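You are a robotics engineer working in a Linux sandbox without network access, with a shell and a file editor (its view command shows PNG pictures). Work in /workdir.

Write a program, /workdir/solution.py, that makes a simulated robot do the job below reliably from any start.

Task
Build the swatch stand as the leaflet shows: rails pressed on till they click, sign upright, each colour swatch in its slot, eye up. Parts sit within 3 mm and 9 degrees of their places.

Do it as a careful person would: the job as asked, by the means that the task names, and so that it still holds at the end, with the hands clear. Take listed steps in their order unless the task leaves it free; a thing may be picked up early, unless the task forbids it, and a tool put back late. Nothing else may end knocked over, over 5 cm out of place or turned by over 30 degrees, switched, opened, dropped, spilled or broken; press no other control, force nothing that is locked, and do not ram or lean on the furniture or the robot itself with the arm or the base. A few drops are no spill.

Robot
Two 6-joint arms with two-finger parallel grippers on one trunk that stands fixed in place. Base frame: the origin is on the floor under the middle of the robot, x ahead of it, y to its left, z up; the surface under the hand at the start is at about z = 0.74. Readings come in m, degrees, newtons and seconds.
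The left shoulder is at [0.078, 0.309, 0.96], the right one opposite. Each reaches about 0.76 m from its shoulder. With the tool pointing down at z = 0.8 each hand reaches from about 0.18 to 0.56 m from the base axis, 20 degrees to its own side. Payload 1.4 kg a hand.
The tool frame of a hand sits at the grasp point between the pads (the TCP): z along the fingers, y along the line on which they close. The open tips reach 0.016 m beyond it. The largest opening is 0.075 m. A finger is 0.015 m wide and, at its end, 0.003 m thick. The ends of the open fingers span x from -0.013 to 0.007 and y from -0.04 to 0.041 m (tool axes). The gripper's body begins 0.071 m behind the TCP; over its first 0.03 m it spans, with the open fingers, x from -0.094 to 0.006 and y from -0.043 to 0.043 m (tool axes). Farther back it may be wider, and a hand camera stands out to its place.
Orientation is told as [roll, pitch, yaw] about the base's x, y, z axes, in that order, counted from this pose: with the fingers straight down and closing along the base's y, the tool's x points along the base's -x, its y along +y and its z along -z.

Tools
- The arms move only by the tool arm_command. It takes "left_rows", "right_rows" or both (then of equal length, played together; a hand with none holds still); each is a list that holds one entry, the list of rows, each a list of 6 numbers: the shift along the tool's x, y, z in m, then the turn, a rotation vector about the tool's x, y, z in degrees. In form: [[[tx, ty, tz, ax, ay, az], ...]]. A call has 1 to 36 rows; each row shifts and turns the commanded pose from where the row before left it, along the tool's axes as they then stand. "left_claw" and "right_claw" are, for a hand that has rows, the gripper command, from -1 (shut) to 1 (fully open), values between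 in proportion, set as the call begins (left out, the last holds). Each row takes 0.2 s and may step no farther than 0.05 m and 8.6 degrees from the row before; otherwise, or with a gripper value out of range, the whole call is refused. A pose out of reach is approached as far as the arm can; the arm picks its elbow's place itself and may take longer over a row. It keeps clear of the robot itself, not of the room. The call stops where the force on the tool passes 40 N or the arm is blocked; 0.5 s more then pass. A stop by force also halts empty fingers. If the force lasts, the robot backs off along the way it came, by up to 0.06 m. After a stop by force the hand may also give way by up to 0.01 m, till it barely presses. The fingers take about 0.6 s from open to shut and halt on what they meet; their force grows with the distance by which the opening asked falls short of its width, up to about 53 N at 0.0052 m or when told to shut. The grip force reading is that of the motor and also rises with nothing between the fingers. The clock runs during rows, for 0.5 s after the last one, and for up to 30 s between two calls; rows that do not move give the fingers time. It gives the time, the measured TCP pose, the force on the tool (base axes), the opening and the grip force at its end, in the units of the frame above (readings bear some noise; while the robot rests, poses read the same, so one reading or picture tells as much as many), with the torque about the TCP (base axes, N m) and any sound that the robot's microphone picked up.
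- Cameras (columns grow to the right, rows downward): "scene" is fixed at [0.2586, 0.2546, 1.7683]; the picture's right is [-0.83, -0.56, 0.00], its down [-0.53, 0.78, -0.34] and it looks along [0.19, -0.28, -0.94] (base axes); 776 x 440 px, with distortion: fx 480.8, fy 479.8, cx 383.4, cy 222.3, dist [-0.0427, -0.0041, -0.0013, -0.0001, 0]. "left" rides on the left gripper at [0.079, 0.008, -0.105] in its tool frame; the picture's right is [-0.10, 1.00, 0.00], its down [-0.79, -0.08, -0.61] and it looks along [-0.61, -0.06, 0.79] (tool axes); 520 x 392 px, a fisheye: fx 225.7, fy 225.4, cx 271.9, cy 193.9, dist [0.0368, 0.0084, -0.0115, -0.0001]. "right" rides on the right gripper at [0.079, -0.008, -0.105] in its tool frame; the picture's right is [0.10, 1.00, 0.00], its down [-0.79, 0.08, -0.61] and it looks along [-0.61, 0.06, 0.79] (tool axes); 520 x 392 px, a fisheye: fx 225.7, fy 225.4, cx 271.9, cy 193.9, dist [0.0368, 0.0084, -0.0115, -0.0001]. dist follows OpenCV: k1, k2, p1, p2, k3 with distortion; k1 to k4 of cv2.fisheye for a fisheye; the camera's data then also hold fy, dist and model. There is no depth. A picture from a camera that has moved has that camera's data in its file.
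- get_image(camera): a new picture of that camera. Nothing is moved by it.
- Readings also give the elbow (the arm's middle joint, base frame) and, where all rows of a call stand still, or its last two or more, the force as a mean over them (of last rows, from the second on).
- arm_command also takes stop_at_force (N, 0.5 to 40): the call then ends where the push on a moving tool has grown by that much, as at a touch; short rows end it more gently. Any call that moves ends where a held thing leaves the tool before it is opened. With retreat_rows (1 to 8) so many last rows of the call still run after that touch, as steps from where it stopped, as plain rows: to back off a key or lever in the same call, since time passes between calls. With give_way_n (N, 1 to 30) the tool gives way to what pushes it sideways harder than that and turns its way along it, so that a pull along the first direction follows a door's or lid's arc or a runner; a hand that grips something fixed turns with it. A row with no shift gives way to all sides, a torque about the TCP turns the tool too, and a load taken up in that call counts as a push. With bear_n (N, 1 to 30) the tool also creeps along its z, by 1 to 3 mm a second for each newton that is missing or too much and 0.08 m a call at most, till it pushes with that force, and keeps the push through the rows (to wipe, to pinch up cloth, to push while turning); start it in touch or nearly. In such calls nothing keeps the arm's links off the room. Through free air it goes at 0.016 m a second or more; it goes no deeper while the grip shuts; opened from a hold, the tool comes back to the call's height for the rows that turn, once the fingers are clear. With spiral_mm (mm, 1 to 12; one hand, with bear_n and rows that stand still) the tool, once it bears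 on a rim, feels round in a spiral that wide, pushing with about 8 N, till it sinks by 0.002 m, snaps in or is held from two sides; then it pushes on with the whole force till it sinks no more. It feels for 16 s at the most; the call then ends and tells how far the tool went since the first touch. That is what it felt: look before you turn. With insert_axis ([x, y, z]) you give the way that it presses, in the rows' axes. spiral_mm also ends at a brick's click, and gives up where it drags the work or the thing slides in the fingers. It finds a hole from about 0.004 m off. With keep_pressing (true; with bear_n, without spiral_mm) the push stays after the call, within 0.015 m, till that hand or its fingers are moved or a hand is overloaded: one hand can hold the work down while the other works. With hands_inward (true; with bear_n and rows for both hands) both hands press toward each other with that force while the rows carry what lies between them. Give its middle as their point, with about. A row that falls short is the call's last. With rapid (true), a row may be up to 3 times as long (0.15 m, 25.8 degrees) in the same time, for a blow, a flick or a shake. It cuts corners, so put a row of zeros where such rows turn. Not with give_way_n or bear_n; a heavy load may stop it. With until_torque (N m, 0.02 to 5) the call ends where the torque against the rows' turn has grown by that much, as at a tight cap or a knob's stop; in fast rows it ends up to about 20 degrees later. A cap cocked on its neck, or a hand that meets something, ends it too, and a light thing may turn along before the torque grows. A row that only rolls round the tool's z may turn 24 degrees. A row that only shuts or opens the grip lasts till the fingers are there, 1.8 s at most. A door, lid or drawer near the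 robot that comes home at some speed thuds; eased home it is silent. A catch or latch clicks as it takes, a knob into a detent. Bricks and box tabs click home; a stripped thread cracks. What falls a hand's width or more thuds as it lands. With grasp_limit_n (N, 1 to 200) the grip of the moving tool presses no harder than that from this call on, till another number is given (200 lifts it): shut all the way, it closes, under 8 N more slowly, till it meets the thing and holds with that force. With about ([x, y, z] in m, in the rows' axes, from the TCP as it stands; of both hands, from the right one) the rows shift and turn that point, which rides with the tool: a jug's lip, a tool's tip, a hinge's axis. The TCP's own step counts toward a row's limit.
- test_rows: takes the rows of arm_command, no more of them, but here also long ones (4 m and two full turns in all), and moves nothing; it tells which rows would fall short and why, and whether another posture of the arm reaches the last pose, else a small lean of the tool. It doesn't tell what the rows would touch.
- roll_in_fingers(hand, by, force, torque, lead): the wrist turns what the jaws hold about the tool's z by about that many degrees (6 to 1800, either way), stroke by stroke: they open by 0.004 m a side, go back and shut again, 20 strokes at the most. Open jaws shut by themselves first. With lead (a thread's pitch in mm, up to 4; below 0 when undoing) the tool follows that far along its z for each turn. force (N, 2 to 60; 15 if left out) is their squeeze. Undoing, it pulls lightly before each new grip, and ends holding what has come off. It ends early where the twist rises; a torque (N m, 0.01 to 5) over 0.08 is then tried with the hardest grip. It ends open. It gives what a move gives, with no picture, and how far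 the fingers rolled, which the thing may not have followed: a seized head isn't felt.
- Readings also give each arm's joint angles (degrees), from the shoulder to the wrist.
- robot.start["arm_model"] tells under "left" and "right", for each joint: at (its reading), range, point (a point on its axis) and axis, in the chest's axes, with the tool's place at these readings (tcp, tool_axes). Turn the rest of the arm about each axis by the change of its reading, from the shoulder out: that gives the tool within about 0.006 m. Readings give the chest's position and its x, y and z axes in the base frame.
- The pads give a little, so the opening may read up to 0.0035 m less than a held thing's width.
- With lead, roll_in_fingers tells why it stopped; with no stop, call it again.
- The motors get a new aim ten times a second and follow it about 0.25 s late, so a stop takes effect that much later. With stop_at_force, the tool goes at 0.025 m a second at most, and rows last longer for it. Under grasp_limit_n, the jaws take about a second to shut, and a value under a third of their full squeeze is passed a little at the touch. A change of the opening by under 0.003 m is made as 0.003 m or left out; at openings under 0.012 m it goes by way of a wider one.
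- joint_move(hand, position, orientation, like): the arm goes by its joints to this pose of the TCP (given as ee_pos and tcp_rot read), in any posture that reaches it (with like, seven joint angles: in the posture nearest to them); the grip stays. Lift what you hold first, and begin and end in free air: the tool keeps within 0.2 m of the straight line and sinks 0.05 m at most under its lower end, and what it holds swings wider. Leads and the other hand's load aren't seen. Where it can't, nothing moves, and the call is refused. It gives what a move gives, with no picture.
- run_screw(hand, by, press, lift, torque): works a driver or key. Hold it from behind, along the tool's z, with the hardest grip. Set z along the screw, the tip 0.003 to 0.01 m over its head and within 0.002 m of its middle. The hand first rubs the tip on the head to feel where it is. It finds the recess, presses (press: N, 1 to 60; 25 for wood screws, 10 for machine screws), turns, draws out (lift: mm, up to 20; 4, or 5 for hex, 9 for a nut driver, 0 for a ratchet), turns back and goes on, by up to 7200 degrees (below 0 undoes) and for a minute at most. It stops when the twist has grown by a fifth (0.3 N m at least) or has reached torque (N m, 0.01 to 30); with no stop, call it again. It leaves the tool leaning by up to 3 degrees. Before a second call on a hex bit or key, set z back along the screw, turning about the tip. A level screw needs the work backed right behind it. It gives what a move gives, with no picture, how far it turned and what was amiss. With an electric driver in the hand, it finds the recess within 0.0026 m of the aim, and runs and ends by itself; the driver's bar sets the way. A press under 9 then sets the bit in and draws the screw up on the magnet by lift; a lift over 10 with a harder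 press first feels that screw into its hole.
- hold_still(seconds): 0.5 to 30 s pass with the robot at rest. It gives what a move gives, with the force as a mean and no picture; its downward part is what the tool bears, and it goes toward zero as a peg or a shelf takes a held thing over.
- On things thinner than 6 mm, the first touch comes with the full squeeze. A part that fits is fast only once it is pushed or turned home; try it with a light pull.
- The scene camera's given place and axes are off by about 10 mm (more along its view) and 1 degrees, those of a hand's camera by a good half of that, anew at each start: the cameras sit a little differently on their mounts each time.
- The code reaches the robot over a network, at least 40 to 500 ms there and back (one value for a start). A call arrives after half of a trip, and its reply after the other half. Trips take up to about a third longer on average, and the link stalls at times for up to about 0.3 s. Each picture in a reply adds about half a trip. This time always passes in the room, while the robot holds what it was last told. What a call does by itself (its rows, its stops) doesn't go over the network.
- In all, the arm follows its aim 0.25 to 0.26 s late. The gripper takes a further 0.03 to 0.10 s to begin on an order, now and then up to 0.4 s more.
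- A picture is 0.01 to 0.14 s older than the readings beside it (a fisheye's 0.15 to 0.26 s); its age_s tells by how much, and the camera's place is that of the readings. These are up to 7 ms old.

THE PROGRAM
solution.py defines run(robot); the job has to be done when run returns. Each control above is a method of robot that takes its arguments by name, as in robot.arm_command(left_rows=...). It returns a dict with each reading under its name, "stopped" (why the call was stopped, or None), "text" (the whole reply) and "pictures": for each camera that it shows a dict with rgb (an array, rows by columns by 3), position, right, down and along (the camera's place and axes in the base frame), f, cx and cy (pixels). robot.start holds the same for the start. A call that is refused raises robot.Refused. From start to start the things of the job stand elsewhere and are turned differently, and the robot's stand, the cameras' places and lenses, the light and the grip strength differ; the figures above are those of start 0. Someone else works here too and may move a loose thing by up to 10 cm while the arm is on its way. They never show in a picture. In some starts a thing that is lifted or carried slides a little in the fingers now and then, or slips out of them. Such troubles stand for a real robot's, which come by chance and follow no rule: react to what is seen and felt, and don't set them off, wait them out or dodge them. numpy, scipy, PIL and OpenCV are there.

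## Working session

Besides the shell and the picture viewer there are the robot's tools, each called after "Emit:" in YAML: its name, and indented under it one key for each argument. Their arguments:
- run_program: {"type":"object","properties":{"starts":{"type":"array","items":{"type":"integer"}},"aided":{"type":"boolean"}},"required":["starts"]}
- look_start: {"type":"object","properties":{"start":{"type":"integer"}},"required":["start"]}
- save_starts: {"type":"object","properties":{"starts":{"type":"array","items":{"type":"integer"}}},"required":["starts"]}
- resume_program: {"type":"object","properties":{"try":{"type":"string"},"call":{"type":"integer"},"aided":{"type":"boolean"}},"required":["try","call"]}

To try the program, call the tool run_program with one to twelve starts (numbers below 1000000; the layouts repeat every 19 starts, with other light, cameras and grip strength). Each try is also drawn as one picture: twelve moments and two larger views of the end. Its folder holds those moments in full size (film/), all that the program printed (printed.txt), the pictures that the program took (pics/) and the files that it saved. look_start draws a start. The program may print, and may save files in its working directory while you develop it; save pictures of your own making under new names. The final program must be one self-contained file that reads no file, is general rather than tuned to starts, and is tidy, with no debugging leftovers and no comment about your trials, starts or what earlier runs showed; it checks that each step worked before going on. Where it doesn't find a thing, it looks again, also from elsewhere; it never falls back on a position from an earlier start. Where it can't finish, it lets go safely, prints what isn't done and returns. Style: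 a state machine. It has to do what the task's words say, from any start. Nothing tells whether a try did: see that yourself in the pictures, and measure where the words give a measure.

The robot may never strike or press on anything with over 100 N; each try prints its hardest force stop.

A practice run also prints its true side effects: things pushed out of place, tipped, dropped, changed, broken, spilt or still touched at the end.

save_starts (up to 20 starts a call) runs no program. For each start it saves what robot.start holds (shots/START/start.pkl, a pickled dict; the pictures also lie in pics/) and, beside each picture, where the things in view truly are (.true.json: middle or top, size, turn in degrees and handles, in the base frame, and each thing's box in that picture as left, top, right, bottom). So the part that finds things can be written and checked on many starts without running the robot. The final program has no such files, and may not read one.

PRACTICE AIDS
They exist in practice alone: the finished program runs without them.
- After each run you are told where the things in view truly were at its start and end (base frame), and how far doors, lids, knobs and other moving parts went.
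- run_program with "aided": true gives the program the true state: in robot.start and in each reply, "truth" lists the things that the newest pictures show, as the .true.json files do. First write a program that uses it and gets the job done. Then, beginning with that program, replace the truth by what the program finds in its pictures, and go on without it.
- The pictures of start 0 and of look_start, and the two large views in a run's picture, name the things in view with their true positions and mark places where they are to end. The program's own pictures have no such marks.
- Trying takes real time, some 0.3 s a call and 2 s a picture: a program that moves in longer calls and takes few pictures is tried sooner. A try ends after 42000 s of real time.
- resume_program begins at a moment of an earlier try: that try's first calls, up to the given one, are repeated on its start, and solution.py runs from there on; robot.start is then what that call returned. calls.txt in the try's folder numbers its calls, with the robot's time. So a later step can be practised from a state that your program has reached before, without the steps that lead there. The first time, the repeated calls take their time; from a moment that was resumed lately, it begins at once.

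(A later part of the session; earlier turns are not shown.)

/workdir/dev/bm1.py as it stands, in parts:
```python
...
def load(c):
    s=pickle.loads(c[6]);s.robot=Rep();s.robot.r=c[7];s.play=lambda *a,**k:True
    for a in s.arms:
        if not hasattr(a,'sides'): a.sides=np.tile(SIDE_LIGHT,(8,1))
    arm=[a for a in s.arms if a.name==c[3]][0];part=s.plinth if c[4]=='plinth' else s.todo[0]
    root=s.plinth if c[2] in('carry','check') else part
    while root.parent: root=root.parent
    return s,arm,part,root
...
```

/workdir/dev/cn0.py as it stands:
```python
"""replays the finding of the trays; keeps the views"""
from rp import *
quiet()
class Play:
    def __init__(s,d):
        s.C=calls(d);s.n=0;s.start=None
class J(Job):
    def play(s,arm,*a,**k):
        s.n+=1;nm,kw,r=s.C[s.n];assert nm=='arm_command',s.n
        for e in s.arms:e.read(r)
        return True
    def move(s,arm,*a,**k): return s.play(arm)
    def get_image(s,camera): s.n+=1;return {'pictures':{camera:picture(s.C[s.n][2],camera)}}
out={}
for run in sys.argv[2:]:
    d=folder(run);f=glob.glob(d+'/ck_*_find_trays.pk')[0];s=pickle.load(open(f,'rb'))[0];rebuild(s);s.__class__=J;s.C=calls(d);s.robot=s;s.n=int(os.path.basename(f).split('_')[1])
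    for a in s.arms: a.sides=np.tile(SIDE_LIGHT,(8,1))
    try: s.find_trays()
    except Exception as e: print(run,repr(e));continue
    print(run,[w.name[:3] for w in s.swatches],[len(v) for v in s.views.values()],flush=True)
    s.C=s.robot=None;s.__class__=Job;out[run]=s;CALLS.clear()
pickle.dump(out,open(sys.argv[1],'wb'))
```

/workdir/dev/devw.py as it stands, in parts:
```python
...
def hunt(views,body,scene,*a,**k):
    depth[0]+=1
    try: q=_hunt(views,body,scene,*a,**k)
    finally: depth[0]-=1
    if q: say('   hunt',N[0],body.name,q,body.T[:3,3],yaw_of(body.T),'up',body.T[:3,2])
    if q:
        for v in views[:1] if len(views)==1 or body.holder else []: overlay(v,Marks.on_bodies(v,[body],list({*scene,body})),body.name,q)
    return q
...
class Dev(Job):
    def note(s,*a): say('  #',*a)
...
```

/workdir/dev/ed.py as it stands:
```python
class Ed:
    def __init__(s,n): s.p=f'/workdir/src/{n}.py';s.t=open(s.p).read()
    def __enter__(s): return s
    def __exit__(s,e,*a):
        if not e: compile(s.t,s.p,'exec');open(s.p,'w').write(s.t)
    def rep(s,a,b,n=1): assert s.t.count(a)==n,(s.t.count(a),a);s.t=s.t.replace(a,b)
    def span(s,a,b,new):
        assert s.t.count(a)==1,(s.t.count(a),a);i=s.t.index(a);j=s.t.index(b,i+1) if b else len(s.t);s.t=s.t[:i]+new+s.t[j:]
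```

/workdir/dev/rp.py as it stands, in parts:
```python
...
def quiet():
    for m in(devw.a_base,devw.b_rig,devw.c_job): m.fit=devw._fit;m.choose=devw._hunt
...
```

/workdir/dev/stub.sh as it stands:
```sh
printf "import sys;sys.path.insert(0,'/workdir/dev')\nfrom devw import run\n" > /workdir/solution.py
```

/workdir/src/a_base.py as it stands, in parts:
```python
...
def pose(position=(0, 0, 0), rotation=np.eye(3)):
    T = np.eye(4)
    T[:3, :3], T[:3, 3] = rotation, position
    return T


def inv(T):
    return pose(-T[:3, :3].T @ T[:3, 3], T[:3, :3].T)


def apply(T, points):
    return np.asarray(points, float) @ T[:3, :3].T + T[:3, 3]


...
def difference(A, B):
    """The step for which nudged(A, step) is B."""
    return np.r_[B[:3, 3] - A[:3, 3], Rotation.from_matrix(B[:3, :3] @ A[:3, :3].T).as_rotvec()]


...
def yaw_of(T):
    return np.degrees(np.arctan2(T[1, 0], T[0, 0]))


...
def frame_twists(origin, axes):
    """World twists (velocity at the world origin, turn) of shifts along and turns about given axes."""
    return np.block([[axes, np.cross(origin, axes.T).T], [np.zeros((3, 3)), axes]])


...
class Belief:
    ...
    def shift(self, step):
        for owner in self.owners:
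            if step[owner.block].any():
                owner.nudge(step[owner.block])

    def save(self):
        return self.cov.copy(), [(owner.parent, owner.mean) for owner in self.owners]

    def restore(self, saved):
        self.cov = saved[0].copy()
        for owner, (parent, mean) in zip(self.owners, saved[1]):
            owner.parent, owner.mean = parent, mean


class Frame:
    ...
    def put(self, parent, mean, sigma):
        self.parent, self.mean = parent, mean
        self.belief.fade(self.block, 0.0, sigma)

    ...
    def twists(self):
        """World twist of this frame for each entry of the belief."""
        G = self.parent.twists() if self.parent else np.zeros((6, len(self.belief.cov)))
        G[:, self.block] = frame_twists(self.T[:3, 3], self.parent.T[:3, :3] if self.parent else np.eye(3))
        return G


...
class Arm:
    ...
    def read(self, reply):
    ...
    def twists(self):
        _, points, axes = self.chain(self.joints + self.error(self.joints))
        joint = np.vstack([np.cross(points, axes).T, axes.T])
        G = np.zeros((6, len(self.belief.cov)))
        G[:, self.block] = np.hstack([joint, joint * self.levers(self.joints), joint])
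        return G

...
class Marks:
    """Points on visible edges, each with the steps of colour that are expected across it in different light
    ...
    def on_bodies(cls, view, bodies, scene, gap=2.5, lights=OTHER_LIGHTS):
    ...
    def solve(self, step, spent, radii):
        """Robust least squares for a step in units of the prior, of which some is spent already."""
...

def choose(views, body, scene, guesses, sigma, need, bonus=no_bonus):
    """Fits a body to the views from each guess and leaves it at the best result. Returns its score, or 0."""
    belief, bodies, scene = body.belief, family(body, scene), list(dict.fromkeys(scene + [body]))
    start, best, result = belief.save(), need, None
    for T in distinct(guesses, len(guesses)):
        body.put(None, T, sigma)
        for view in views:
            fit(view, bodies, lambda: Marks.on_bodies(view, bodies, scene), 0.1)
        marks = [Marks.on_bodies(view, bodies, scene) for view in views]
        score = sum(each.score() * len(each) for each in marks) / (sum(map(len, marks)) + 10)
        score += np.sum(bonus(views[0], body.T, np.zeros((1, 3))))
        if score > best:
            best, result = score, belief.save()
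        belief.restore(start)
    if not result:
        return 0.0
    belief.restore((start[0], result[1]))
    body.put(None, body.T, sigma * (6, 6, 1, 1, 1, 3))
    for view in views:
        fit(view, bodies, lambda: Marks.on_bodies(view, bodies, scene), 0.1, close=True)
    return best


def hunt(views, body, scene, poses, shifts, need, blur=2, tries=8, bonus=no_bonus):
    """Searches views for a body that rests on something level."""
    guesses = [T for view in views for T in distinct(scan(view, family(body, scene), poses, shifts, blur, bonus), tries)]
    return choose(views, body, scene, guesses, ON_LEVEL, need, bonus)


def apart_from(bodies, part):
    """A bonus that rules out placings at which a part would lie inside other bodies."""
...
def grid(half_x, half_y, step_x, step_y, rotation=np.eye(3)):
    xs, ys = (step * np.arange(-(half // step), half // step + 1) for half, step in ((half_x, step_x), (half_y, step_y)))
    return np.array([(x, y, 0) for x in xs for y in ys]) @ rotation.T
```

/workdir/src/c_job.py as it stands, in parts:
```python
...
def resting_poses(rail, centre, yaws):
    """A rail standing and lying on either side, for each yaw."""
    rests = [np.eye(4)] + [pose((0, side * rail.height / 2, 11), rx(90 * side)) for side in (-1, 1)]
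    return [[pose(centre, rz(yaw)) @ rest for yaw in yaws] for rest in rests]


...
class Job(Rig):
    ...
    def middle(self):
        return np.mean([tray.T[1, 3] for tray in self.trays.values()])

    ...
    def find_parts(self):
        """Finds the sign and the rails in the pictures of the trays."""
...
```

```bash
cd /workdir/dev; export OMP_NUM_THREADS=1; cat > /tmp/e1.py <<'EOF'
from ed import Ed
with Ed('c_job') as e:
    e.span("        for rail in self.rails.values():\n            rail.mean = pose((500","        self.views = {}\n        return self.read_leaflet","""        start, sightings = self.belief.save(), []
        for rail, (tray, views) in product(self.rails.values(), self.views.items()):
            for poses in resting_poses(rail, apply(tray.T, (55, 0, TRAY_FLOOR)), yaw_of(tray.T) + np.arange(-114, -65, 6)):
                if hunt(views, rail, self.scene, poses, grid(65, 36, 4, 6, tray.T[:3, :3]), 0.33, tries=3, bonus=apart_from(self.scene, rail)):
                    evidence = sum(Marks.on_bodies(view, [rail], self.scene + [rail]).evidence() for view in views)
                    sightings.append((evidence, rail, views, rail.T))
                self.belief.restore(start)
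        self.note([(round(e), r.name[0], T[:3, 3].round().tolist()) for e, r, _, T in sightings])
        for _, rail, views, T in sorted(sightings, key=lambda sighting: -sighting[0]):
            if rail not in self.scene and choose(views, rail, self.scene, [T], ON_LEVEL, 0.25, apart_from(self.scene, rail)):
                self.scene.append(rail)
        self.lost = [rail for rail in self.rails.values() if rail not in self.scene]
        for rail in self.lost:
            rail.mean = pose((500, self.middle(), TABLE_Z))
""")
EOF
PYTHONPATH=. python3 /tmp/e1.py; cat > cn3.py <<'EOF'
from rp import *
import time
quiet()
for run,s in pickle.load(open(sys.argv[1],'rb')).items():
    L=[];s.note=lambda *a:L.append(a);t=time.time();s.find_parts()
    print(run[-3:],round(time.time()-t),[(r.name[0],*r.T[:3,3].round().astype(int).tolist()) for r in s.rails.values()],[r.name for r in s.lost],[(e,n) for e,n,_ in sorted(L[-1][0],reverse=True)],flush=True)
EOF
(python3 cn0.py /tmp/cA.pk 023_start20{1,3,4,5,6,7,8,9} >/dev/null; python3 cn3.py /tmp/cA.pk) > /tmp/A.txt 2>&1 &
(python3 cn0.py /tmp/cB.pk 023_start21{0,1,2,3} 021_start10{1,5,6,7} >/dev/null; python3 cn3.py /tmp/cB.pk) > /tmp/B.txt 2>&1; wait; cat /tmp/A.txt /tmp/B.txt
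```

```text
201 28 [('l', 555, 359, 745), ('m', 539, -254, 755), ('h', 607, 356, 744)] [] [(282, 'l'), (145, 'h'), (125, 'l'), (115, 'm'), (108, 'm'), (101, 'l'), (87, 'l'), (84, 'l'), (45, 'm'), (44, 'm')]
203 22 [('l', 562, 385, 744), ('m', 566, -205, 744), ('h', 622, 382, 744)] [] [(583, 'm'), (485, 'l'), (446, 'h'), (334, 'h'), (258, 'm'), (239, 'l'), (134, 'm'), (133, 'm'), (83, 'h'), (82, 'm'), (81, 'm'), (76, 'h'), (75, 'h'), (66, 'l'), (63, 'l'), (63, 'l'), (61, 'l'), (54, 'h')]
204 26 [('l', 568, 233, 744), ('m', 552, -348, 744), ('h', 628, 228, 744)] [] [(598, 'm'), (475, 'l'), (373, 'h'), (358, 'h'), (88, 'l'), (88, 'l'), (84, 'm'), (84, 'h'), (83, 'm'), (83, 'h'), (76, 'h'), (72, 'l'), (71, 'l'), (71, 'h'), (45, 'm'), (40, 'm'), (1, 'm')]
205 24 [('l', 550, 302, 744), ('m', 551, -324, 744), ('h', 610, 301, 744)] [] [(598, 'm'), (446, 'l'), (421, 'h'), (284, 'h'), (113, 'm'), (92, 'm'), (87, 'm'), (85, 'm'), (77, 'l'), (77, 'h'), (76, 'l'), (76, 'h'), (60, 'h'), (58, 'h'), (54, 'l'), (52, 'l')]
206 23 [('l', 629, 348, 744), ('m', 614, -225, 743), ('h', 689, 351, 744)] [] [(443, 'm'), (429, 'l'), (320, 'h'), (101, 'm'), (82, 'm'), (78, 'm'), (65, 'h'), (62, 'm'), (54, 'l'), (53, 'l'), (47, 'h')]
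207 23 [('l', 554, 277, 744), ('m', 509, -304, 755), ('h', 614, 274, 744)] [] [(473, 'l'), (469, 'h'), (271, 'm'), (268, 'm'), (97, 'h'), (94, 'm'), (94, 'h'), (92, 'm'), (80, 'h'), (74, 'h'), (61, 'l'), (58, 'l'), (45, 'l'), (41, 'l')]
208 21 [('l', 584, 279, 744), ('m', 556, -320, 755), ('h', 644, 278, 744)] [] [(455, 'l'), (353, 'h'), (315, 'm'), (313, 'm'), (181, 'h'), (180, 'h'), (173, 'l'), (171, 'l'), (100, 'l'), (93, 'l'), (80, 'm'), (66, 'm'), (58, 'h'), (5, 'm')]
209 22 [('l', 568, 303, 744), ('m', 556, -325, 745), ('h', 628, 301, 744)] [] [(609, 'm'), (485, 'l'), (484, 'h'), (125, 'm'), (124, 'm'), (122, 'l'), (95, 'm'), (94, 'm'), (86, 'h'), (86, 'h'), (84, 'h'), (81, 'h'), (65, 'l'), (65, 'l'), (64, 'l'), (62, 'l'), (13, 'm')]
210 19 [('l', 562, 343, 744), ('m', 547, -256, 744), ('h', 628, 318, 755)] [] [(562, 'm'), (471, 'l'), (321, 'm'), (276, 'h'), (253, 'h'), (230, 'h'), (174, 'm'), (125, 'm'), (114, 'm'), (109, 'l'), (97, 'm'), (83, 'h'), (81, 'h'), (56, 'l'), (55, 'l'), (46, 'l'), (46, 'l')]
211 22 [('l', 562, 358, 744), ('m', 548, -280, 744), ('h', 622, 358, 744)] [] [(588, 'm'), (437, 'l'), (370, 'h'), (330, 'm'), (217, 'l'), (125, 'm'), (123, 'm'), (91, 'h'), (88, 'h'), (81, 'm'), (80, 'm'), (72, 'h'), (64, 'l'), (63, 'l'), (62, 'l'), (62, 'l'), (58, 'h')]
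212 20 [('l', 513, 381, 744), ('m', 546, -238, 744), ('h', 615, 361, 744)] [] [(589, 'm'), (468, 'h'), (343, 'l'), (334, 'h'), (289, 'l'), (97, 'l'), (90, 'l'), (77, 'h'), (73, 'm'), (71, 'h'), (69, 'h'), (55, 'l'), (55, 'l'), (49, 'm'), (24, 'm')]
213 21 [('l', 620, 381, 744), ('m', 598, -200, 755), ('h', 680, 381, 744)] [] [(390, 'l'), (362, 'h'), (321, 'm'), (319, 'm'), (199, 'h'), (198, 'h'), (173, 'l'), (172, 'l'), (149, 'm'), (80, 'm'), (69, 'h'), (68, 'm'), (39, 'h'), (38, 'l'), (34, 'l')]
101 24 [('l', 573, 366, 744), ('m', 560, -291, 744), ('h', 633, 367, 744)] [] [(577, 'm'), (498, 'l'), (482, 'h'), (280, 'm'), (211, 'l'), (128, 'm'), (119, 'm'), (90, 'm'), (87, 'm'), (78, 'h'), (77, 'h'), (75, 'h'), (74, 'h'), (50, 'l'), (47, 'l'), (19, 'l')]
105 26 [('l', 558, 339, 744), ('m', 547, -266, 744), ('h', 618, 338, 744)] [] [(469, 'm'), (406, 'l'), (359, 'h'), (206, 'h'), (197, 'm'), (83, 'm'), (81, 'm'), (67, 'l'), (66, 'l'), (40, 'h'), (25, 'm'), (20, 'm')]
106 26 [('l', 554, 359, 745), ('m', 506, -261, 755), ('h', 606, 356, 745)] [] [(413, 'l'), (283, 'm'), (283, 'm'), (250, 'h'), (137, 'h'), (135, 'h'), (133, 'l'), (132, 'l'), (77, 'l'), (71, 'l'), (66, 'm'), (65, 'm'), (44, 'h'), (44, 'h')]
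107 21 [('l', 602, 272, 744), ('m', 592, -364, 755), ('h', 663, 273, 743)] [] [(430, 'l'), (371, 'm'), (329, 'm'), (319, 'h'), (303, 'm'), (175, 'h'), (159, 'l'), (150, 'h'), (131, 'l'), (90, 'm'), (88, 'm'), (76, 'h'), (73, 'h'), (40, 'l'), (35, 'l')]
```

```bash
cd /workdir/dev; export OMP_NUM_THREADS=1; cat > /tmp/e1.py <<'EOF'
from ed import Ed
with Ed('a_base') as e:
    e.rep("""            best, result = score, belief.save()
        belief.restore(start)
    if not result:
        return 0.0
    belief.restore((start[0], result[1]))
    body.put(None, body.T, sigma * (6, 6, 1, 1, 1, 3))
""","""            best, result = score, (body.T, inv(camera.T) @ body.T)
        belief.restore(start)
    if not result:
        return 0.0
    body.put(None, result[0], sigma * (6, 6, 1, 1, 1, 3))
    for _ in range(2):
        G = body.twists() - camera.twists()
        twist = frame_twists(body.T[:3, 3], np.eye(3)) @ difference(body.T, camera.T @ result[1])
        belief.shift(belief.cov @ G.T @ np.linalg.solve(G @ belief.cov @ G.T, twist))
""")
    e.rep("    start, best, result = belief.save(), need, None\n","    camera, start, best, result = views[0].camera, belief.save(), need, None\n")
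EOF
PYTHONPATH=. python3 /tmp/e1.py; sed -i 's/\[(e,n) for e,n,_ in sorted(L\[-1\]\[0\],reverse=True)\]/[(t.T-T)[:2,3].round(1).tolist() for t,T in zip(s.trays.values(),T0)]/; s/L=\[\];s.note/T0=[t.T for t in s.trays.values()];L=[];s.note/' cn3.py
cp -r ../src /tmp/src_new; python3 cn3.py /tmp/cA.pk > /tmp/A.txt 2>&1 &
python3 - <<'EOF' > /tmp/B.txt 2>&1
import sys,re
t=open('/workdir/src/a_base.py').read()
i=t.index('def choose(');j=t.index('def hunt(')
old=open('/workdir/v/src_023/a_base.py').read();old=old[old.index('def choose('):old.index('def hunt(')]
import rp,devw,a_base
exec(old,vars(a_base));devw._hunt=a_base.choose
sys.argv=['','/tmp/cA.pk'];exec(open('cn3.py').read())
EOF
wait; cat /tmp/A.txt /tmp/B.txt
```

```text
201 28 [('l', 555, 350, 745), ('m', 539, -273, 755), ('h', 607, 345, 744)] [] [[-0.8, 0.2], [-0.1, 0.1]]
203 20 [('l', 562, 384, 744), ('m', 567, -213, 744), ('h', 622, 381, 744)] [] [[-0.4, -0.0], [-0.4, 0.5]]
204 24 [('l', 569, 245, 744), ('m', 552, -349, 744), ('h', 629, 243, 744)] [] [[-0.0, -0.3], [-0.0, 0.1]]
205 21 [('l', 550, 307, 745), ('m', 551, -311, 745), ('h', 610, 307, 744)] [] [[-0.3, 0.4], [-0.1, 0.1]]
206 21 [('l', 629, 353, 744), ('m', 614, -225, 743), ('h', 689, 356, 744)] [] [[-0.1, -0.3], [-0.3, 0.1]]
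207 22 [('l', 555, 292, 744), ('m', 509, -298, 755), ('h', 614, 290, 745)] [] [[-0.2, 0.1], [-0.3, -0.1]]
208 20 [('l', 584, 277, 744), ('m', 555, -331, 755), ('h', 644, 276, 744)] [] [[0.0, -0.1], [-0.2, 0.1]]
209 21 [('l', 567, 293, 744), ('m', 556, -313, 745), ('h', 627, 288, 744)] [] [[-0.2, -0.2], [-0.2, 0.3]]
201 28 [('l', 555, 359, 745), ('m', 539, -254, 755), ('h', 607, 356, 744)] [] [[-0.8, 8.1], [-0.9, 17.0]]
203 20 [('l', 562, 385, 744), ('m', 566, -205, 744), ('h', 622, 382, 744)] [] [[-0.8, 0.7], [-1.9, 7.8]]
204 24 [('l', 568, 233, 744), ('m', 552, -348, 744), ('h', 628, 228, 744)] [] [[-1.4, -12.1], [-0.0, 0.5]]
205 22 [('l', 550, 302, 744), ('m', 551, -324, 744), ('h', 610, 301, 744)] [] [[-0.5, -4.0], [-0.4, -12.1]]
206 21 [('l', 629, 348, 744), ('m', 614, -225, 743), ('h', 689, 351, 744)] [] [[0.6, -5.5], [-0.4, 0.1]]
207 21 [('l', 554, 277, 744), ('m', 509, -304, 755), ('h', 614, 274, 744)] [] [[-0.6, -13.8], [-0.5, -5.9]]
208 20 [('l', 584, 279, 744), ('m', 556, -320, 755), ('h', 644, 278, 744)] [] [[0.0, 1.4], [-0.2, 9.4]]
209 21 [('l', 568, 303, 744), ('m', 556, -325, 745), ('h', 628, 301, 744)] [] [[0.2, 9.6], [-0.6, -10.3]]
```

```bash
cd /workdir; sh dev/stub.sh; cp -r src v/src_029; cd dev; OMP_NUM_THREADS=1 python3 fake.py 3 40 | tail -2
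```

```text
calls 41
```

Emit:
run_program:
  starts: [220,221,222,223,224,225,226,227,228,229,230,231]

```text
start 220: the program ran to its end; ended at 1423 s after 594 calls; force stops 0; side effects: none; picture: runs/029_start220/film.png
truly, at the start (base frame, m): swatch stand plinth middle [0.47, 0.087, 0.753], turned 171.0 degrees; colour swatch middle [0.435, -0.325, 0.769], turned -90.0 degrees; colour swatch middle [0.495, 0.425, 0.769], turned -90.0 degrees; colour swatch middle [0.495, 0.285, 0.769], turned -90.0 degrees; colour swatch middle [0.495, -0.185, 0.769], turned -90.0 degrees; colour swatch middle [0.435, -0.185, 0.769], turned -90.0 degrees; colour swatch middle [0.495, 0.355, 0.769], turned -90.0 degrees; colour swatch middle [0.435, 0.355, 0.769], turned -90.0 degrees; colour swatch middle [0.435, 0.425, 0.769], turned -90.0 degrees; colour swatch middle [0.495, -0.255, 0.769], turned -90.0 degrees; colour swatch middle [0.435, 0.285, 0.769], turned -90.0 degrees; colour swatch middle [0.435, -0.255, 0.769], turned -90.0 degrees; colour swatch middle [0.495, -0.325, 0.769], turned -90.0 degrees; header sign middle [0.62, -0.255, 0.808], turned -90.0 degrees; low rail middle [0.563, 0.358, 0.752], turned 83.0 degrees; middle rail middle [0.532, -0.276, 0.755], turned -94.0 degrees
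truly, at the end (base frame, m): swatch stand plinth middle [0.362, 0.006, 0.753], turned -179.0 degrees; colour swatch middle [0.42, 0.069, 0.784], turned 1.0 degrees; colour swatch middle [0.38, 0.068, 0.784], turned -179.0 degrees; colour swatch middle [0.34, 0.067, 0.784], turned 1.0 degrees; colour swatch middle [0.3, 0.066, 0.784], turned -179.0 degrees; colour swatch middle [0.422, 0.021, 0.8], turned -179.0 degrees; colour swatch middle [0.381, 0.02, 0.8], turned -178.0 degrees; colour swatch middle [0.341, 0.019, 0.8], turned -179.0 degrees; colour swatch middle [0.301, 0.018, 0.8], turned -179.0 degrees; colour swatch middle [0.423, -0.027, 0.816], turned -178.0 degrees; colour swatch middle [0.383, -0.028, 0.816], turned 2.0 degrees; colour swatch middle [0.342, -0.029, 0.816], turned -179.0 degrees; colour swatch middle [0.302, -0.03, 0.816], turned 1.0 degrees; header sign middle [0.364, -0.072, 0.817], turned -179.0 degrees; low rail middle [0.36, 0.068, 0.761], turned 2.0 degrees; middle rail middle [0.361, 0.02, 0.769], turned -179.0 degrees

start 221: the program ran to its end; ended at 1541 s after 599 calls; force stops 0; side effects: none; picture: runs/029_start221/film.png
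truly, at the start (base frame, m): swatch stand plinth middle [0.521, -0.056, 0.753], turned -30.0 degrees; colour swatch middle [0.485, -0.425, 0.769], turned -90.0 degrees; colour swatch middle [0.545, 0.325, 0.769], turned -90.0 degrees; colour swatch middle [0.545, 0.185, 0.769], turned -90.0 degrees; colour swatch middle [0.545, -0.285, 0.769], turned -90.0 degrees; colour swatch middle [0.485, -0.285, 0.769], turned -90.0 degrees; colour swatch middle [0.545, 0.255, 0.769], turned -90.0 degrees; colour swatch middle [0.485, 0.255, 0.769], turned -90.0 degrees; colour swatch middle [0.485, 0.325, 0.769], turned -90.0 degrees; colour swatch middle [0.545, -0.355, 0.769], turned -90.0 degrees; colour swatch middle [0.485, 0.185, 0.769], turned -90.0 degrees; colour swatch middle [0.485, -0.355, 0.769], turned -90.0 degrees; colour swatch middle [0.545, -0.425, 0.769], turned -90.0 degrees; header sign middle [0.67, -0.355, 0.808], turned -90.0 degrees; low rail middle [0.605, 0.255, 0.752], turned -90.0 degrees; middle rail middle [0.613, -0.364, 0.755], turned 73.0 degrees
truly, at the end (base frame, m): swatch stand plinth middle [0.355, -0.021, 0.753], turned 178.0 degrees; colour swatch middle [0.417, 0.038, 0.784], turned -2.0 degrees; colour swatch middle [0.377, 0.04, 0.784], turned 178.0 degrees; colour swatch middle [0.338, 0.04, 0.784], turned -2.0 degrees; colour swatch middle [0.298, 0.044, 0.784], turned 177.0 degrees; colour swatch middle [0.416, -0.01, 0.8], turned 178.0 degrees; colour swatch middle [0.376, -0.008, 0.8], turned -2.0 degrees; colour swatch middle [0.336, -0.006, 0.8], turned -2.0 degrees; colour swatch middle [0.296, -0.005, 0.8], turned 178.0 degrees; colour swatch middle [0.414, -0.057, 0.816], turned -2.0 degrees; colour swatch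 middle [0.374, -0.056, 0.816], turned -2.0 degrees; colour swatch middle [0.334, -0.054, 0.816], turned -3.0 degrees; colour swatch middle [0.294, -0.053, 0.816], turned -2.0 degrees; header sign middle [0.352, -0.102, 0.817], turned 178.0 degrees; low rail middle [0.358, 0.041, 0.761], turned -2.0 degrees; middle rail middle [0.356, -0.007, 0.769], turned 178.0 degrees

start 222: the program ran to its end; ended at 1318 s after 547 calls; force stops 0; side effects: none; picture: runs/029_start222/film.png
truly, at the start (base frame, m): swatch stand plinth middle [0.501, 0.082, 0.753], turned 151.0 degrees; colour swatch middle [0.436, -0.277, 0.769], turned -93.0 degrees; colour swatch middle [0.495, 0.475, 0.769], turned -90.0 degrees; colour swatch middle [0.495, 0.335, 0.769], turned -90.0 degrees; colour swatch middle [0.504, -0.14, 0.769], turned -93.0 degrees; colour swatch middle [0.444, -0.137, 0.769], turned -93.0 degrees; colour swatch middle [0.495, 0.405, 0.769], turned -90.0 degrees; colour swatch middle [0.435, 0.405, 0.769], turned -90.0 degrees; colour swatch middle [0.435, 0.475, 0.769], turned -90.0 degrees; colour swatch middle [0.5, -0.21, 0.769], turned -93.0 degrees; colour swatch middle [0.435, 0.335, 0.769], turned -90.0 degrees; colour swatch middle [0.44, -0.207, 0.769], turned -93.0 degrees; colour swatch middle [0.496, -0.28, 0.769], turned -93.0 degrees; header sign middle [0.625, -0.217, 0.808], turned -93.0 degrees; low rail middle [0.555, 0.405, 0.752], turned -90.0 degrees; middle rail middle [0.56, -0.214, 0.76], turned -93.0 degrees
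truly, at the end (base frame, m): swatch stand plinth middle [0.335, 0.054, 0.753], turned -179.0 degrees; colour swatch middle [0.393, 0.118, 0.784], turned -180.0 degrees; colour swatch middle [0.353, 0.117, 0.784], turned -179.0 degrees; colour swatch middle [0.313, 0.115, 0.784], turned -179.0 degrees; colour swatch middle [0.274, 0.114, 0.784], turned -179.0 degrees; colour swatch middle [0.395, 0.07, 0.8], turned -180.0 degrees; colour swatch middle [0.354, 0.069, 0.8], turned -179.0 degrees; colour swatch middle [0.315, 0.068, 0.8], turned -179.0 degrees; colour swatch middle [0.274, 0.067, 0.8], turned -179.0 degrees; colour swatch middle [0.395, 0.022, 0.816], turned -179.0 degrees; colour swatch middle [0.355, 0.021, 0.816], turned -179.0 degrees; colour swatch middle [0.316, 0.02, 0.816], turned -179.0 degrees; colour swatch middle [0.275, 0.02, 0.816], turned -179.0 degrees; header sign middle [0.337, -0.023, 0.817], turned -179.0 degrees; low rail middle [0.333, 0.116, 0.761], turned -179.0 degrees; middle rail middle [0.334, 0.068, 0.769], turned -179.0 degrees

start 223: the program ran to its end; ended at 1396 s after 563 calls; force stops 0; side effects: none; picture: runs/029_start223/film.png
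truly, at the start (base frame, m): swatch stand plinth middle [0.487, -0.071, 0.753], turned -14.0 degrees; colour swatch middle [0.435, -0.425, 0.769], turned -90.0 degrees; colour swatch middle [0.507, 0.323, 0.769], turned -92.0 degrees; colour swatch middle [0.503, 0.183, 0.769], turned -92.0 degrees; colour swatch middle [0.495, -0.285, 0.769], turned -90.0 degrees; colour swatch middle [0.435, -0.285, 0.769], turned -90.0 degrees; colour swatch middle [0.505, 0.253, 0.769], turned -92.0 degrees; colour swatch middle [0.445, 0.255, 0.769], turned -92.0 degrees; colour swatch middle [0.447, 0.325, 0.769], turned -92.0 degrees; colour swatch middle [0.495, -0.355, 0.769], turned -90.0 degrees; colour swatch middle [0.443, 0.185, 0.769], turned -92.0 degrees; colour swatch middle [0.435, -0.355, 0.769], turned -90.0 degrees; colour swatch middle [0.495, -0.425, 0.769], turned -90.0 degrees; header sign middle [0.62, -0.355, 0.808], turned -90.0 degrees; low rail middle [0.565, 0.252, 0.752], turned -92.0 degrees; middle rail middle [0.555, -0.355, 0.76], turned -90.0 degrees
truly, at the end (base frame, m): swatch stand plinth middle [0.352, -0.021, 0.753], turned 179.0 degrees; colour swatch middle [0.413, 0.04, 0.784], turned -1.0 degrees; colour swatch middle [0.374, 0.04, 0.784], turned 179.0 degrees; colour swatch middle [0.334, 0.041, 0.784], turned -1.0 degrees; colour swatch middle [0.294, 0.042, 0.784], turned 179.0 degrees; colour swatch middle [0.412, -0.008, 0.8], turned 179.0 degrees; colour swatch middle [0.373, -0.007, 0.8], turned -1.0 degrees; colour swatch middle [0.333, -0.006, 0.8], turned -2.0 degrees; colour swatch middle [0.292, -0.006, 0.8], turned 179.0 degrees; colour swatch middle [0.412, -0.056, 0.816], turned -1.0 degrees; colour swatch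 middle [0.372, -0.055, 0.816], turned -1.0 degrees; colour swatch middle [0.332, -0.055, 0.816], turned -1.0 degrees; colour swatch middle [0.291, -0.053, 0.816], turned -1.0 degrees; header sign middle [0.351, -0.099, 0.817], turned 179.0 degrees; low rail middle [0.354, 0.041, 0.761], turned -1.0 degrees; middle rail middle [0.353, -0.007, 0.769], turned -1.0 degrees

start 224: the program ran to its end; ended at 1470 s after 581 calls; force stops 0; side effects: none; picture: runs/029_start224/film.png
truly, at the start (base frame, m): swatch stand plinth middle [0.496, 0.007, 0.753], turned 39.0 degrees; colour swatch middle [0.435, -0.375, 0.769], turned -90.0 degrees; colour swatch middle [0.495, 0.375, 0.769], turned -90.0 degrees; colour swatch middle [0.495, 0.235, 0.769], turned -90.0 degrees; colour swatch middle [0.495, -0.235, 0.769], turned -90.0 degrees; colour swatch middle [0.435, -0.235, 0.769], turned -90.0 degrees; colour swatch middle [0.495, 0.305, 0.769], turned -90.0 degrees; colour swatch middle [0.435, 0.305, 0.769], turned -90.0 degrees; colour swatch middle [0.435, 0.375, 0.769], turned -90.0 degrees; colour swatch middle [0.495, -0.305, 0.769], turned -90.0 degrees; colour swatch middle [0.435, 0.235, 0.769], turned -90.0 degrees; colour swatch middle [0.435, -0.305, 0.769], turned -90.0 degrees; colour swatch middle [0.495, -0.375, 0.769], turned -90.0 degrees; header sign middle [0.62, -0.305, 0.808], turned -90.0 degrees; low rail middle [0.555, 0.305, 0.752], turned -90.0 degrees; middle rail middle [0.555, -0.305, 0.76], turned -90.0 degrees
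truly, at the end (base frame, m): swatch stand plinth middle [0.348, 0.012, 0.753], turned 178.0 degrees; colour swatch middle [0.41, 0.073, 0.784], turned -2.0 degrees; colour swatch middle [0.37, 0.073, 0.784], turned 177.0 degrees; colour swatch middle [0.33, 0.075, 0.784], turned -2.0 degrees; colour swatch middle [0.29, 0.077, 0.784], turned 177.0 degrees; colour swatch middle [0.408, 0.024, 0.8], turned 177.0 degrees; colour swatch middle [0.368, 0.025, 0.8], turned -2.0 degrees; colour swatch middle [0.329, 0.026, 0.8], turned -3.0 degrees; colour swatch middle [0.288, 0.029, 0.8], turned 178.0 degrees; colour swatch middle [0.406, -0.024, 0.816], turned -3.0 degrees; colour swatch middle [0.366, -0.023, 0.816], turned -3.0 degrees; colour swatch middle [0.326, -0.021, 0.816], turned -3.0 degrees; colour swatch middle [0.286, -0.018, 0.816], turned -3.0 degrees; header sign middle [0.345, -0.062, 0.817], turned 178.0 degrees; low rail middle [0.351, 0.074, 0.761], turned -2.0 degrees; middle rail middle [0.349, 0.026, 0.769], turned -2.0 degrees

start 225: the program ran to its end; ended at 1345 s after 583 calls; force stops 0; side effects: none; picture: runs/029_start225/film.png
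truly, at the start (base frame, m): swatch stand plinth middle [0.562, 0.046, 0.753], turned -132.0 degrees; colour swatch middle [0.485, -0.325, 0.769], turned -90.0 degrees; colour swatch middle [0.551, 0.419, 0.769], turned -87.0 degrees; colour swatch middle [0.558, 0.279, 0.769], turned -87.0 degrees; colour swatch middle [0.545, -0.185, 0.769], turned -90.0 degrees; colour swatch middle [0.485, -0.185, 0.769], turned -90.0 degrees; colour swatch middle [0.555, 0.349, 0.769], turned -87.0 degrees; colour swatch middle [0.495, 0.346, 0.769], turned -87.0 degrees; colour swatch middle [0.491, 0.416, 0.769], turned -87.0 degrees; colour swatch middle [0.545, -0.255, 0.769], turned -90.0 degrees; colour swatch middle [0.498, 0.276, 0.769], turned -87.0 degrees; colour swatch middle [0.485, -0.255, 0.769], turned -90.0 degrees; colour swatch middle [0.545, -0.325, 0.769], turned -90.0 degrees; header sign middle [0.67, -0.255, 0.808], turned -90.0 degrees; low rail middle [0.615, 0.352, 0.752], turned -87.0 degrees; middle rail middle [0.605, -0.255, 0.76], turned -90.0 degrees
truly, at the end (base frame, m): swatch stand plinth middle [0.347, 0.01, 0.753], turned -178.0 degrees; colour swatch middle [0.404, 0.074, 0.784], turned 2.0 degrees; colour swatch middle [0.365, 0.072, 0.784], turned -178.0 degrees; colour swatch middle [0.324, 0.071, 0.784], turned 2.0 degrees; colour swatch middle [0.285, 0.069, 0.784], turned -178.0 degrees; colour swatch middle [0.406, 0.026, 0.8], turned -178.0 degrees; colour swatch middle [0.366, 0.025, 0.8], turned -178.0 degrees; colour swatch middle [0.326, 0.023, 0.8], turned -178.0 degrees; colour swatch middle [0.286, 0.022, 0.8], turned -178.0 degrees; colour swatch middle [0.408, -0.022, 0.816], turned -178.0 degrees; colour swatch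 middle [0.368, -0.022, 0.816], turned 2.0 degrees; colour swatch middle [0.327, -0.025, 0.816], turned -178.0 degrees; colour swatch middle [0.287, -0.025, 0.816], turned 2.0 degrees; header sign middle [0.35, -0.071, 0.817], turned -178.0 degrees; low rail middle [0.344, 0.071, 0.761], turned -178.0 degrees; middle rail middle [0.346, 0.024, 0.769], turned -178.0 degrees

start 226: the program ran to its end; ended at 1377 s after 594 calls; force stops 0; side effects: none; picture: runs/029_start226/film.png
truly, at the start (base frame, m): swatch stand plinth middle [0.454, 0.006, 0.753], turned -80.0 degrees; colour swatch middle [0.435, -0.375, 0.769], turned -90.0 degrees; colour swatch middle [0.504, 0.366, 0.769], turned -91.0 degrees; colour swatch middle [0.501, 0.226, 0.769], turned -91.0 degrees; colour swatch middle [0.495, -0.235, 0.769], turned -90.0 degrees; colour swatch middle [0.435, -0.235, 0.769], turned -90.0 degrees; colour swatch middle [0.502, 0.296, 0.769], turned -91.0 degrees; colour swatch middle [0.442, 0.297, 0.769], turned -91.0 degrees; colour swatch middle [0.444, 0.367, 0.769], turned -91.0 degrees; colour swatch middle [0.495, -0.305, 0.769], turned -90.0 degrees; colour swatch middle [0.441, 0.227, 0.769], turned -91.0 degrees; colour swatch middle [0.435, -0.305, 0.769], turned -90.0 degrees; colour swatch middle [0.495, -0.375, 0.769], turned -90.0 degrees; header sign middle [0.62, -0.305, 0.808], turned -90.0 degrees; low rail middle [0.562, 0.295, 0.752], turned -91.0 degrees; middle rail middle [0.524, -0.301, 0.755], turned 92.0 degrees
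truly, at the end (base frame, m): swatch stand plinth middle [0.367, -0.004, 0.753], turned -178.0 degrees; colour swatch middle [0.425, 0.06, 0.784], turned 1.0 degrees; colour swatch middle [0.385, 0.058, 0.784], turned -179.0 degrees; colour swatch middle [0.345, 0.057, 0.784], turned 1.0 degrees; colour swatch middle [0.305, 0.056, 0.784], turned -179.0 degrees; colour swatch middle [0.427, 0.012, 0.8], turned -179.0 degrees; colour swatch middle [0.387, 0.01, 0.8], turned 2.0 degrees; colour swatch middle [0.347, 0.009, 0.8], turned -179.0 degrees; colour swatch middle [0.307, 0.008, 0.8], turned -178.0 degrees; colour swatch middle [0.429, -0.037, 0.816], turned 1.0 degrees; colour swatch middle [0.389, -0.038, 0.816], turned 1.0 degrees; colour swatch middle [0.348, -0.039, 0.816], turned 1.0 degrees; colour swatch middle [0.308, -0.039, 0.816], turned 1.0 degrees; header sign middle [0.37, -0.082, 0.817], turned -178.0 degrees; low rail middle [0.366, 0.058, 0.761], turned -178.0 degrees; middle rail middle [0.367, 0.01, 0.769], turned -178.0 degrees

start 227: the program ran to its end; ended at 1471 s after 591 calls; force stops 0; side effects: none; picture: runs/029_start227/film.png
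truly, at the start (base frame, m): swatch stand plinth middle [0.496, -0.018, 0.753], turned -104.0 degrees; colour swatch middle [0.435, -0.375, 0.769], turned -90.0 degrees; colour swatch middle [0.502, 0.354, 0.769], turned -91.0 degrees; colour swatch middle [0.5, 0.214, 0.769], turned -91.0 degrees; colour swatch middle [0.495, -0.235, 0.769], turned -90.0 degrees; colour swatch middle [0.435, -0.235, 0.769], turned -90.0 degrees; colour swatch middle [0.501, 0.284, 0.769], turned -91.0 degrees; colour swatch middle [0.441, 0.285, 0.769], turned -91.0 degrees; colour swatch middle [0.442, 0.355, 0.769], turned -91.0 degrees; colour swatch middle [0.495, -0.305, 0.769], turned -90.0 degrees; colour swatch middle [0.44, 0.215, 0.769], turned -91.0 degrees; colour swatch middle [0.435, -0.305, 0.769], turned -90.0 degrees; colour swatch middle [0.495, -0.375, 0.769], turned -90.0 degrees; header sign middle [0.62, -0.305, 0.808], turned -90.0 degrees; low rail middle [0.561, 0.283, 0.752], turned -91.0 degrees; middle rail middle [0.546, -0.331, 0.755], turned -88.0 degrees
truly, at the end (base frame, m): swatch stand plinth middle [0.349, -0.001, 0.753], turned -178.0 degrees; colour swatch middle [0.407, 0.063, 0.784], turned 2.0 degrees; colour swatch middle [0.366, 0.062, 0.784], turned -178.0 degrees; colour swatch middle [0.327, 0.06, 0.784], turned 3.0 degrees; colour swatch middle [0.287, 0.058, 0.784], turned -178.0 degrees; colour swatch middle [0.408, 0.015, 0.8], turned -179.0 degrees; colour swatch middle [0.368, 0.014, 0.8], turned 2.0 degrees; colour swatch middle [0.329, 0.012, 0.8], turned 2.0 degrees; colour swatch middle [0.288, 0.009, 0.8], turned -178.0 degrees; colour swatch middle [0.41, -0.033, 0.816], turned 2.0 degrees; colour swatch middle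 [0.37, -0.035, 0.816], turned 3.0 degrees; colour swatch middle [0.331, -0.036, 0.816], turned 1.0 degrees; colour swatch middle [0.291, -0.037, 0.816], turned 1.0 degrees; header sign middle [0.353, -0.082, 0.817], turned -178.0 degrees; low rail middle [0.347, 0.061, 0.761], turned -178.0 degrees; middle rail middle [0.349, 0.013, 0.769], turned -178.0 degrees

start 228: the program ran to its end; ended at 1240 s after 545 calls; force stops 0; side effects: none; picture: runs/029_start228/film.png
truly, at the start (base frame, m): swatch stand plinth middle [0.468, 0.013, 0.753], turned -165.0 degrees; colour swatch middle [0.435, -0.375, 0.769], turned -90.0 degrees; colour swatch middle [0.504, 0.371, 0.769], turned -93.0 degrees; colour swatch middle [0.496, 0.232, 0.769], turned -93.0 degrees; colour swatch middle [0.495, -0.235, 0.769], turned -90.0 degrees; colour swatch middle [0.435, -0.235, 0.769], turned -90.0 degrees; colour swatch middle [0.5, 0.302, 0.769], turned -93.0 degrees; colour swatch middle [0.44, 0.305, 0.769], turned -93.0 degrees; colour swatch middle [0.444, 0.375, 0.769], turned -93.0 degrees; colour swatch middle [0.495, -0.305, 0.769], turned -90.0 degrees; colour swatch middle [0.437, 0.235, 0.769], turned -93.0 degrees; colour swatch middle [0.435, -0.305, 0.769], turned -90.0 degrees; colour swatch middle [0.495, -0.375, 0.769], turned -90.0 degrees; header sign middle [0.62, -0.305, 0.808], turned -90.0 degrees; low rail middle [0.56, 0.298, 0.752], turned -93.0 degrees; middle rail middle [0.555, -0.305, 0.76], turned -90.0 degrees
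truly, at the end (base frame, m): swatch stand plinth middle [0.355, -0.008, 0.753], turned 179.0 degrees; colour swatch middle [0.416, 0.054, 0.784], turned -1.0 degrees; colour swatch middle [0.376, 0.054, 0.784], turned 178.0 degrees; colour swatch middle [0.337, 0.054, 0.784], turned -1.0 degrees; colour swatch middle [0.296, 0.055, 0.784], turned 179.0 degrees; colour swatch middle [0.415, 0.005, 0.8], turned 178.0 degrees; colour swatch middle [0.376, 0.006, 0.8], turned 179.0 degrees; colour swatch middle [0.336, 0.006, 0.8], turned 178.0 degrees; colour swatch middle [0.296, 0.009, 0.8], turned 179.0 degrees; colour swatch middle [0.415, -0.042, 0.816], turned 0.0 degrees; colour swatch middle [0.375, -0.042, 0.816], turned 0.0 degrees; colour swatch middle [0.335, -0.041, 0.816], turned -1.0 degrees; colour swatch middle [0.295, -0.041, 0.816], turned -1.0 degrees; header sign middle [0.355, -0.086, 0.817], turned 179.0 degrees; low rail middle [0.356, 0.054, 0.761], turned 179.0 degrees; middle rail middle [0.356, 0.006, 0.769], turned -1.0 degrees

start 229: the program ran to its end; ended at 1289 s after 558 calls; force stops 0; side effects: none; picture: runs/029_start229/film.png
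truly, at the start (base frame, m): swatch stand plinth middle [0.467, 0.039, 0.753], turned -179.0 degrees; colour swatch middle [0.435, -0.321, 0.769], turned -91.0 degrees; colour swatch middle [0.506, 0.422, 0.769], turned -93.0 degrees; colour swatch middle [0.499, 0.282, 0.769], turned -93.0 degrees; colour swatch middle [0.498, -0.182, 0.769], turned -91.0 degrees; colour swatch middle [0.438, -0.181, 0.769], turned -91.0 degrees; colour swatch middle [0.503, 0.352, 0.769], turned -93.0 degrees; colour swatch middle [0.443, 0.355, 0.769], turned -93.0 degrees; colour swatch middle [0.446, 0.425, 0.769], turned -93.0 degrees; colour swatch middle [0.496, -0.252, 0.769], turned -91.0 degrees; colour swatch middle [0.439, 0.285, 0.769], turned -93.0 degrees; colour swatch middle [0.436, -0.251, 0.769], turned -91.0 degrees; colour swatch middle [0.495, -0.322, 0.769], turned -91.0 degrees; header sign middle [0.621, -0.255, 0.808], turned -91.0 degrees; low rail middle [0.563, 0.349, 0.752], turned -93.0 degrees; middle rail middle [0.556, -0.253, 0.76], turned -91.0 degrees
truly, at the end (base frame, m): swatch stand plinth middle [0.36, 0.012, 0.753], turned -176.0 degrees; colour swatch middle [0.415, 0.076, 0.784], turned 4.0 degrees; colour swatch middle [0.375, 0.075, 0.784], turned -175.0 degrees; colour swatch middle [0.335, 0.072, 0.784], turned -176.0 degrees; colour swatch middle [0.296, 0.069, 0.784], turned -176.0 degrees; colour swatch middle [0.419, 0.029, 0.8], turned -176.0 degrees; colour swatch middle [0.379, 0.027, 0.8], turned -175.0 degrees; colour swatch middle [0.339, 0.024, 0.8], turned -175.0 degrees; colour swatch middle [0.299, 0.019, 0.8], turned -175.0 degrees; colour swatch middle [0.422, -0.018, 0.816], turned -175.0 degrees; colour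 swatch middle [0.382, -0.021, 0.816], turned -175.0 degrees; colour swatch middle [0.343, -0.024, 0.816], turned -176.0 degrees; colour swatch middle [0.303, -0.027, 0.816], turned 4.0 degrees; header sign middle [0.367, -0.066, 0.817], turned -176.0 degrees; low rail middle [0.355, 0.073, 0.761], turned 4.0 degrees; middle rail middle [0.359, 0.026, 0.769], turned -176.0 degrees

start 230: the program ran to its end; ended at 1314 s after 548 calls; force stops 0; side effects: none; picture: runs/029_start230/film.png
truly, at the start (base frame, m): swatch stand plinth middle [0.478, 0.052, 0.753], turned -177.0 degrees; colour swatch middle [0.435, -0.325, 0.769], turned -90.0 degrees; colour swatch middle [0.495, 0.425, 0.769], turned -90.0 degrees; colour swatch middle [0.495, 0.285, 0.769], turned -90.0 degrees; colour swatch middle [0.495, -0.185, 0.769], turned -90.0 degrees; colour swatch middle [0.435, -0.185, 0.769], turned -90.0 degrees; colour swatch middle [0.495, 0.355, 0.769], turned -90.0 degrees; colour swatch middle [0.435, 0.355, 0.769], turned -90.0 degrees; colour swatch middle [0.435, 0.425, 0.769], turned -90.0 degrees; colour swatch middle [0.495, -0.255, 0.769], turned -90.0 degrees; colour swatch middle [0.435, 0.285, 0.769], turned -90.0 degrees; colour swatch middle [0.435, -0.255, 0.769], turned -90.0 degrees; colour swatch middle [0.495, -0.325, 0.769], turned -90.0 degrees; header sign middle [0.62, -0.255, 0.808], turned -90.0 degrees; low rail middle [0.555, 0.355, 0.752], turned -90.0 degrees; middle rail middle [0.555, -0.255, 0.76], turned -90.0 degrees
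truly, at the end (base frame, m): swatch stand plinth middle [0.363, 0.011, 0.753], turned -177.0 degrees; colour swatch middle [0.419, 0.076, 0.784], turned 3.0 degrees; colour swatch middle [0.379, 0.073, 0.784], turned -177.0 degrees; colour swatch middle [0.339, 0.072, 0.784], turned 2.0 degrees; colour swatch middle [0.299, 0.07, 0.784], turned -177.0 degrees; colour swatch middle [0.422, 0.028, 0.8], turned -177.0 degrees; colour swatch middle [0.382, 0.028, 0.8], turned -177.0 degrees; colour swatch middle [0.342, 0.024, 0.8], turned -177.0 degrees; colour swatch middle [0.302, 0.022, 0.8], turned -177.0 degrees; colour swatch middle [0.425, -0.019, 0.816], turned -177.0 degrees; colour swatch middle [0.385, -0.022, 0.816], turned 3.0 degrees; colour swatch middle [0.345, -0.024, 0.816], turned -176.0 degrees; colour swatch middle [0.305, -0.027, 0.816], turned 3.0 degrees; header sign middle [0.368, -0.07, 0.817], turned -177.0 degrees; low rail middle [0.359, 0.073, 0.761], turned -177.0 degrees; middle rail middle [0.362, 0.025, 0.769], turned -177.0 degrees

start 231: the program ran to its end; ended at 1412 s after 582 calls; force stops 0; side effects: none; picture: runs/029_start231/film.png
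truly, at the start (base frame, m): swatch stand plinth middle [0.523, 0.069, 0.753], turned 37.0 degrees; colour swatch middle [0.435, -0.325, 0.769], turned -90.0 degrees; colour swatch middle [0.495, 0.425, 0.769], turned -90.0 degrees; colour swatch middle [0.495, 0.285, 0.769], turned -90.0 degrees; colour swatch middle [0.495, -0.185, 0.769], turned -90.0 degrees; colour swatch middle [0.435, -0.185, 0.769], turned -90.0 degrees; colour swatch middle [0.495, 0.355, 0.769], turned -90.0 degrees; colour swatch middle [0.435, 0.355, 0.769], turned -90.0 degrees; colour swatch middle [0.435, 0.425, 0.769], turned -90.0 degrees; colour swatch middle [0.495, -0.255, 0.769], turned -90.0 degrees; colour swatch middle [0.435, 0.285, 0.769], turned -90.0 degrees; colour swatch middle [0.435, -0.255, 0.769], turned -90.0 degrees; colour swatch middle [0.495, -0.325, 0.769], turned -90.0 degrees; header sign middle [0.62, -0.255, 0.808], turned -90.0 degrees; low rail middle [0.513, 0.376, 0.752], turned 90.0 degrees; middle rail middle [0.555, -0.255, 0.76], turned -90.0 degrees
truly, at the end (base frame, m): swatch stand plinth middle [0.349, 0.018, 0.753], turned -180.0 degrees; colour swatch middle [0.41, 0.08, 0.784], turned 0.0 degrees; colour swatch middle [0.369, 0.08, 0.784], turned 179.0 degrees; colour swatch middle [0.329, 0.08, 0.784], turned 0.0 degrees; colour swatch middle [0.289, 0.082, 0.784], turned -180.0 degrees; colour swatch middle [0.409, 0.032, 0.8], turned 179.0 degrees; colour swatch middle [0.37, 0.034, 0.8], turned -180.0 degrees; colour swatch middle [0.329, 0.032, 0.8], turned 180.0 degrees; colour swatch middle [0.289, 0.032, 0.8], turned -180.0 degrees; colour swatch middle [0.409, -0.016, 0.816], turned -180.0 degrees; colour swatch middle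 [0.369, -0.016, 0.816], turned 1.0 degrees; colour swatch middle [0.33, -0.014, 0.816], turned -180.0 degrees; colour swatch middle [0.29, -0.015, 0.816], turned 0.0 degrees; header sign middle [0.35, -0.06, 0.817], turned -180.0 degrees; low rail middle [0.349, 0.08, 0.761], turned 0.0 degrees; middle rail middle [0.349, 0.032, 0.769], turned -180.0 degrees
```

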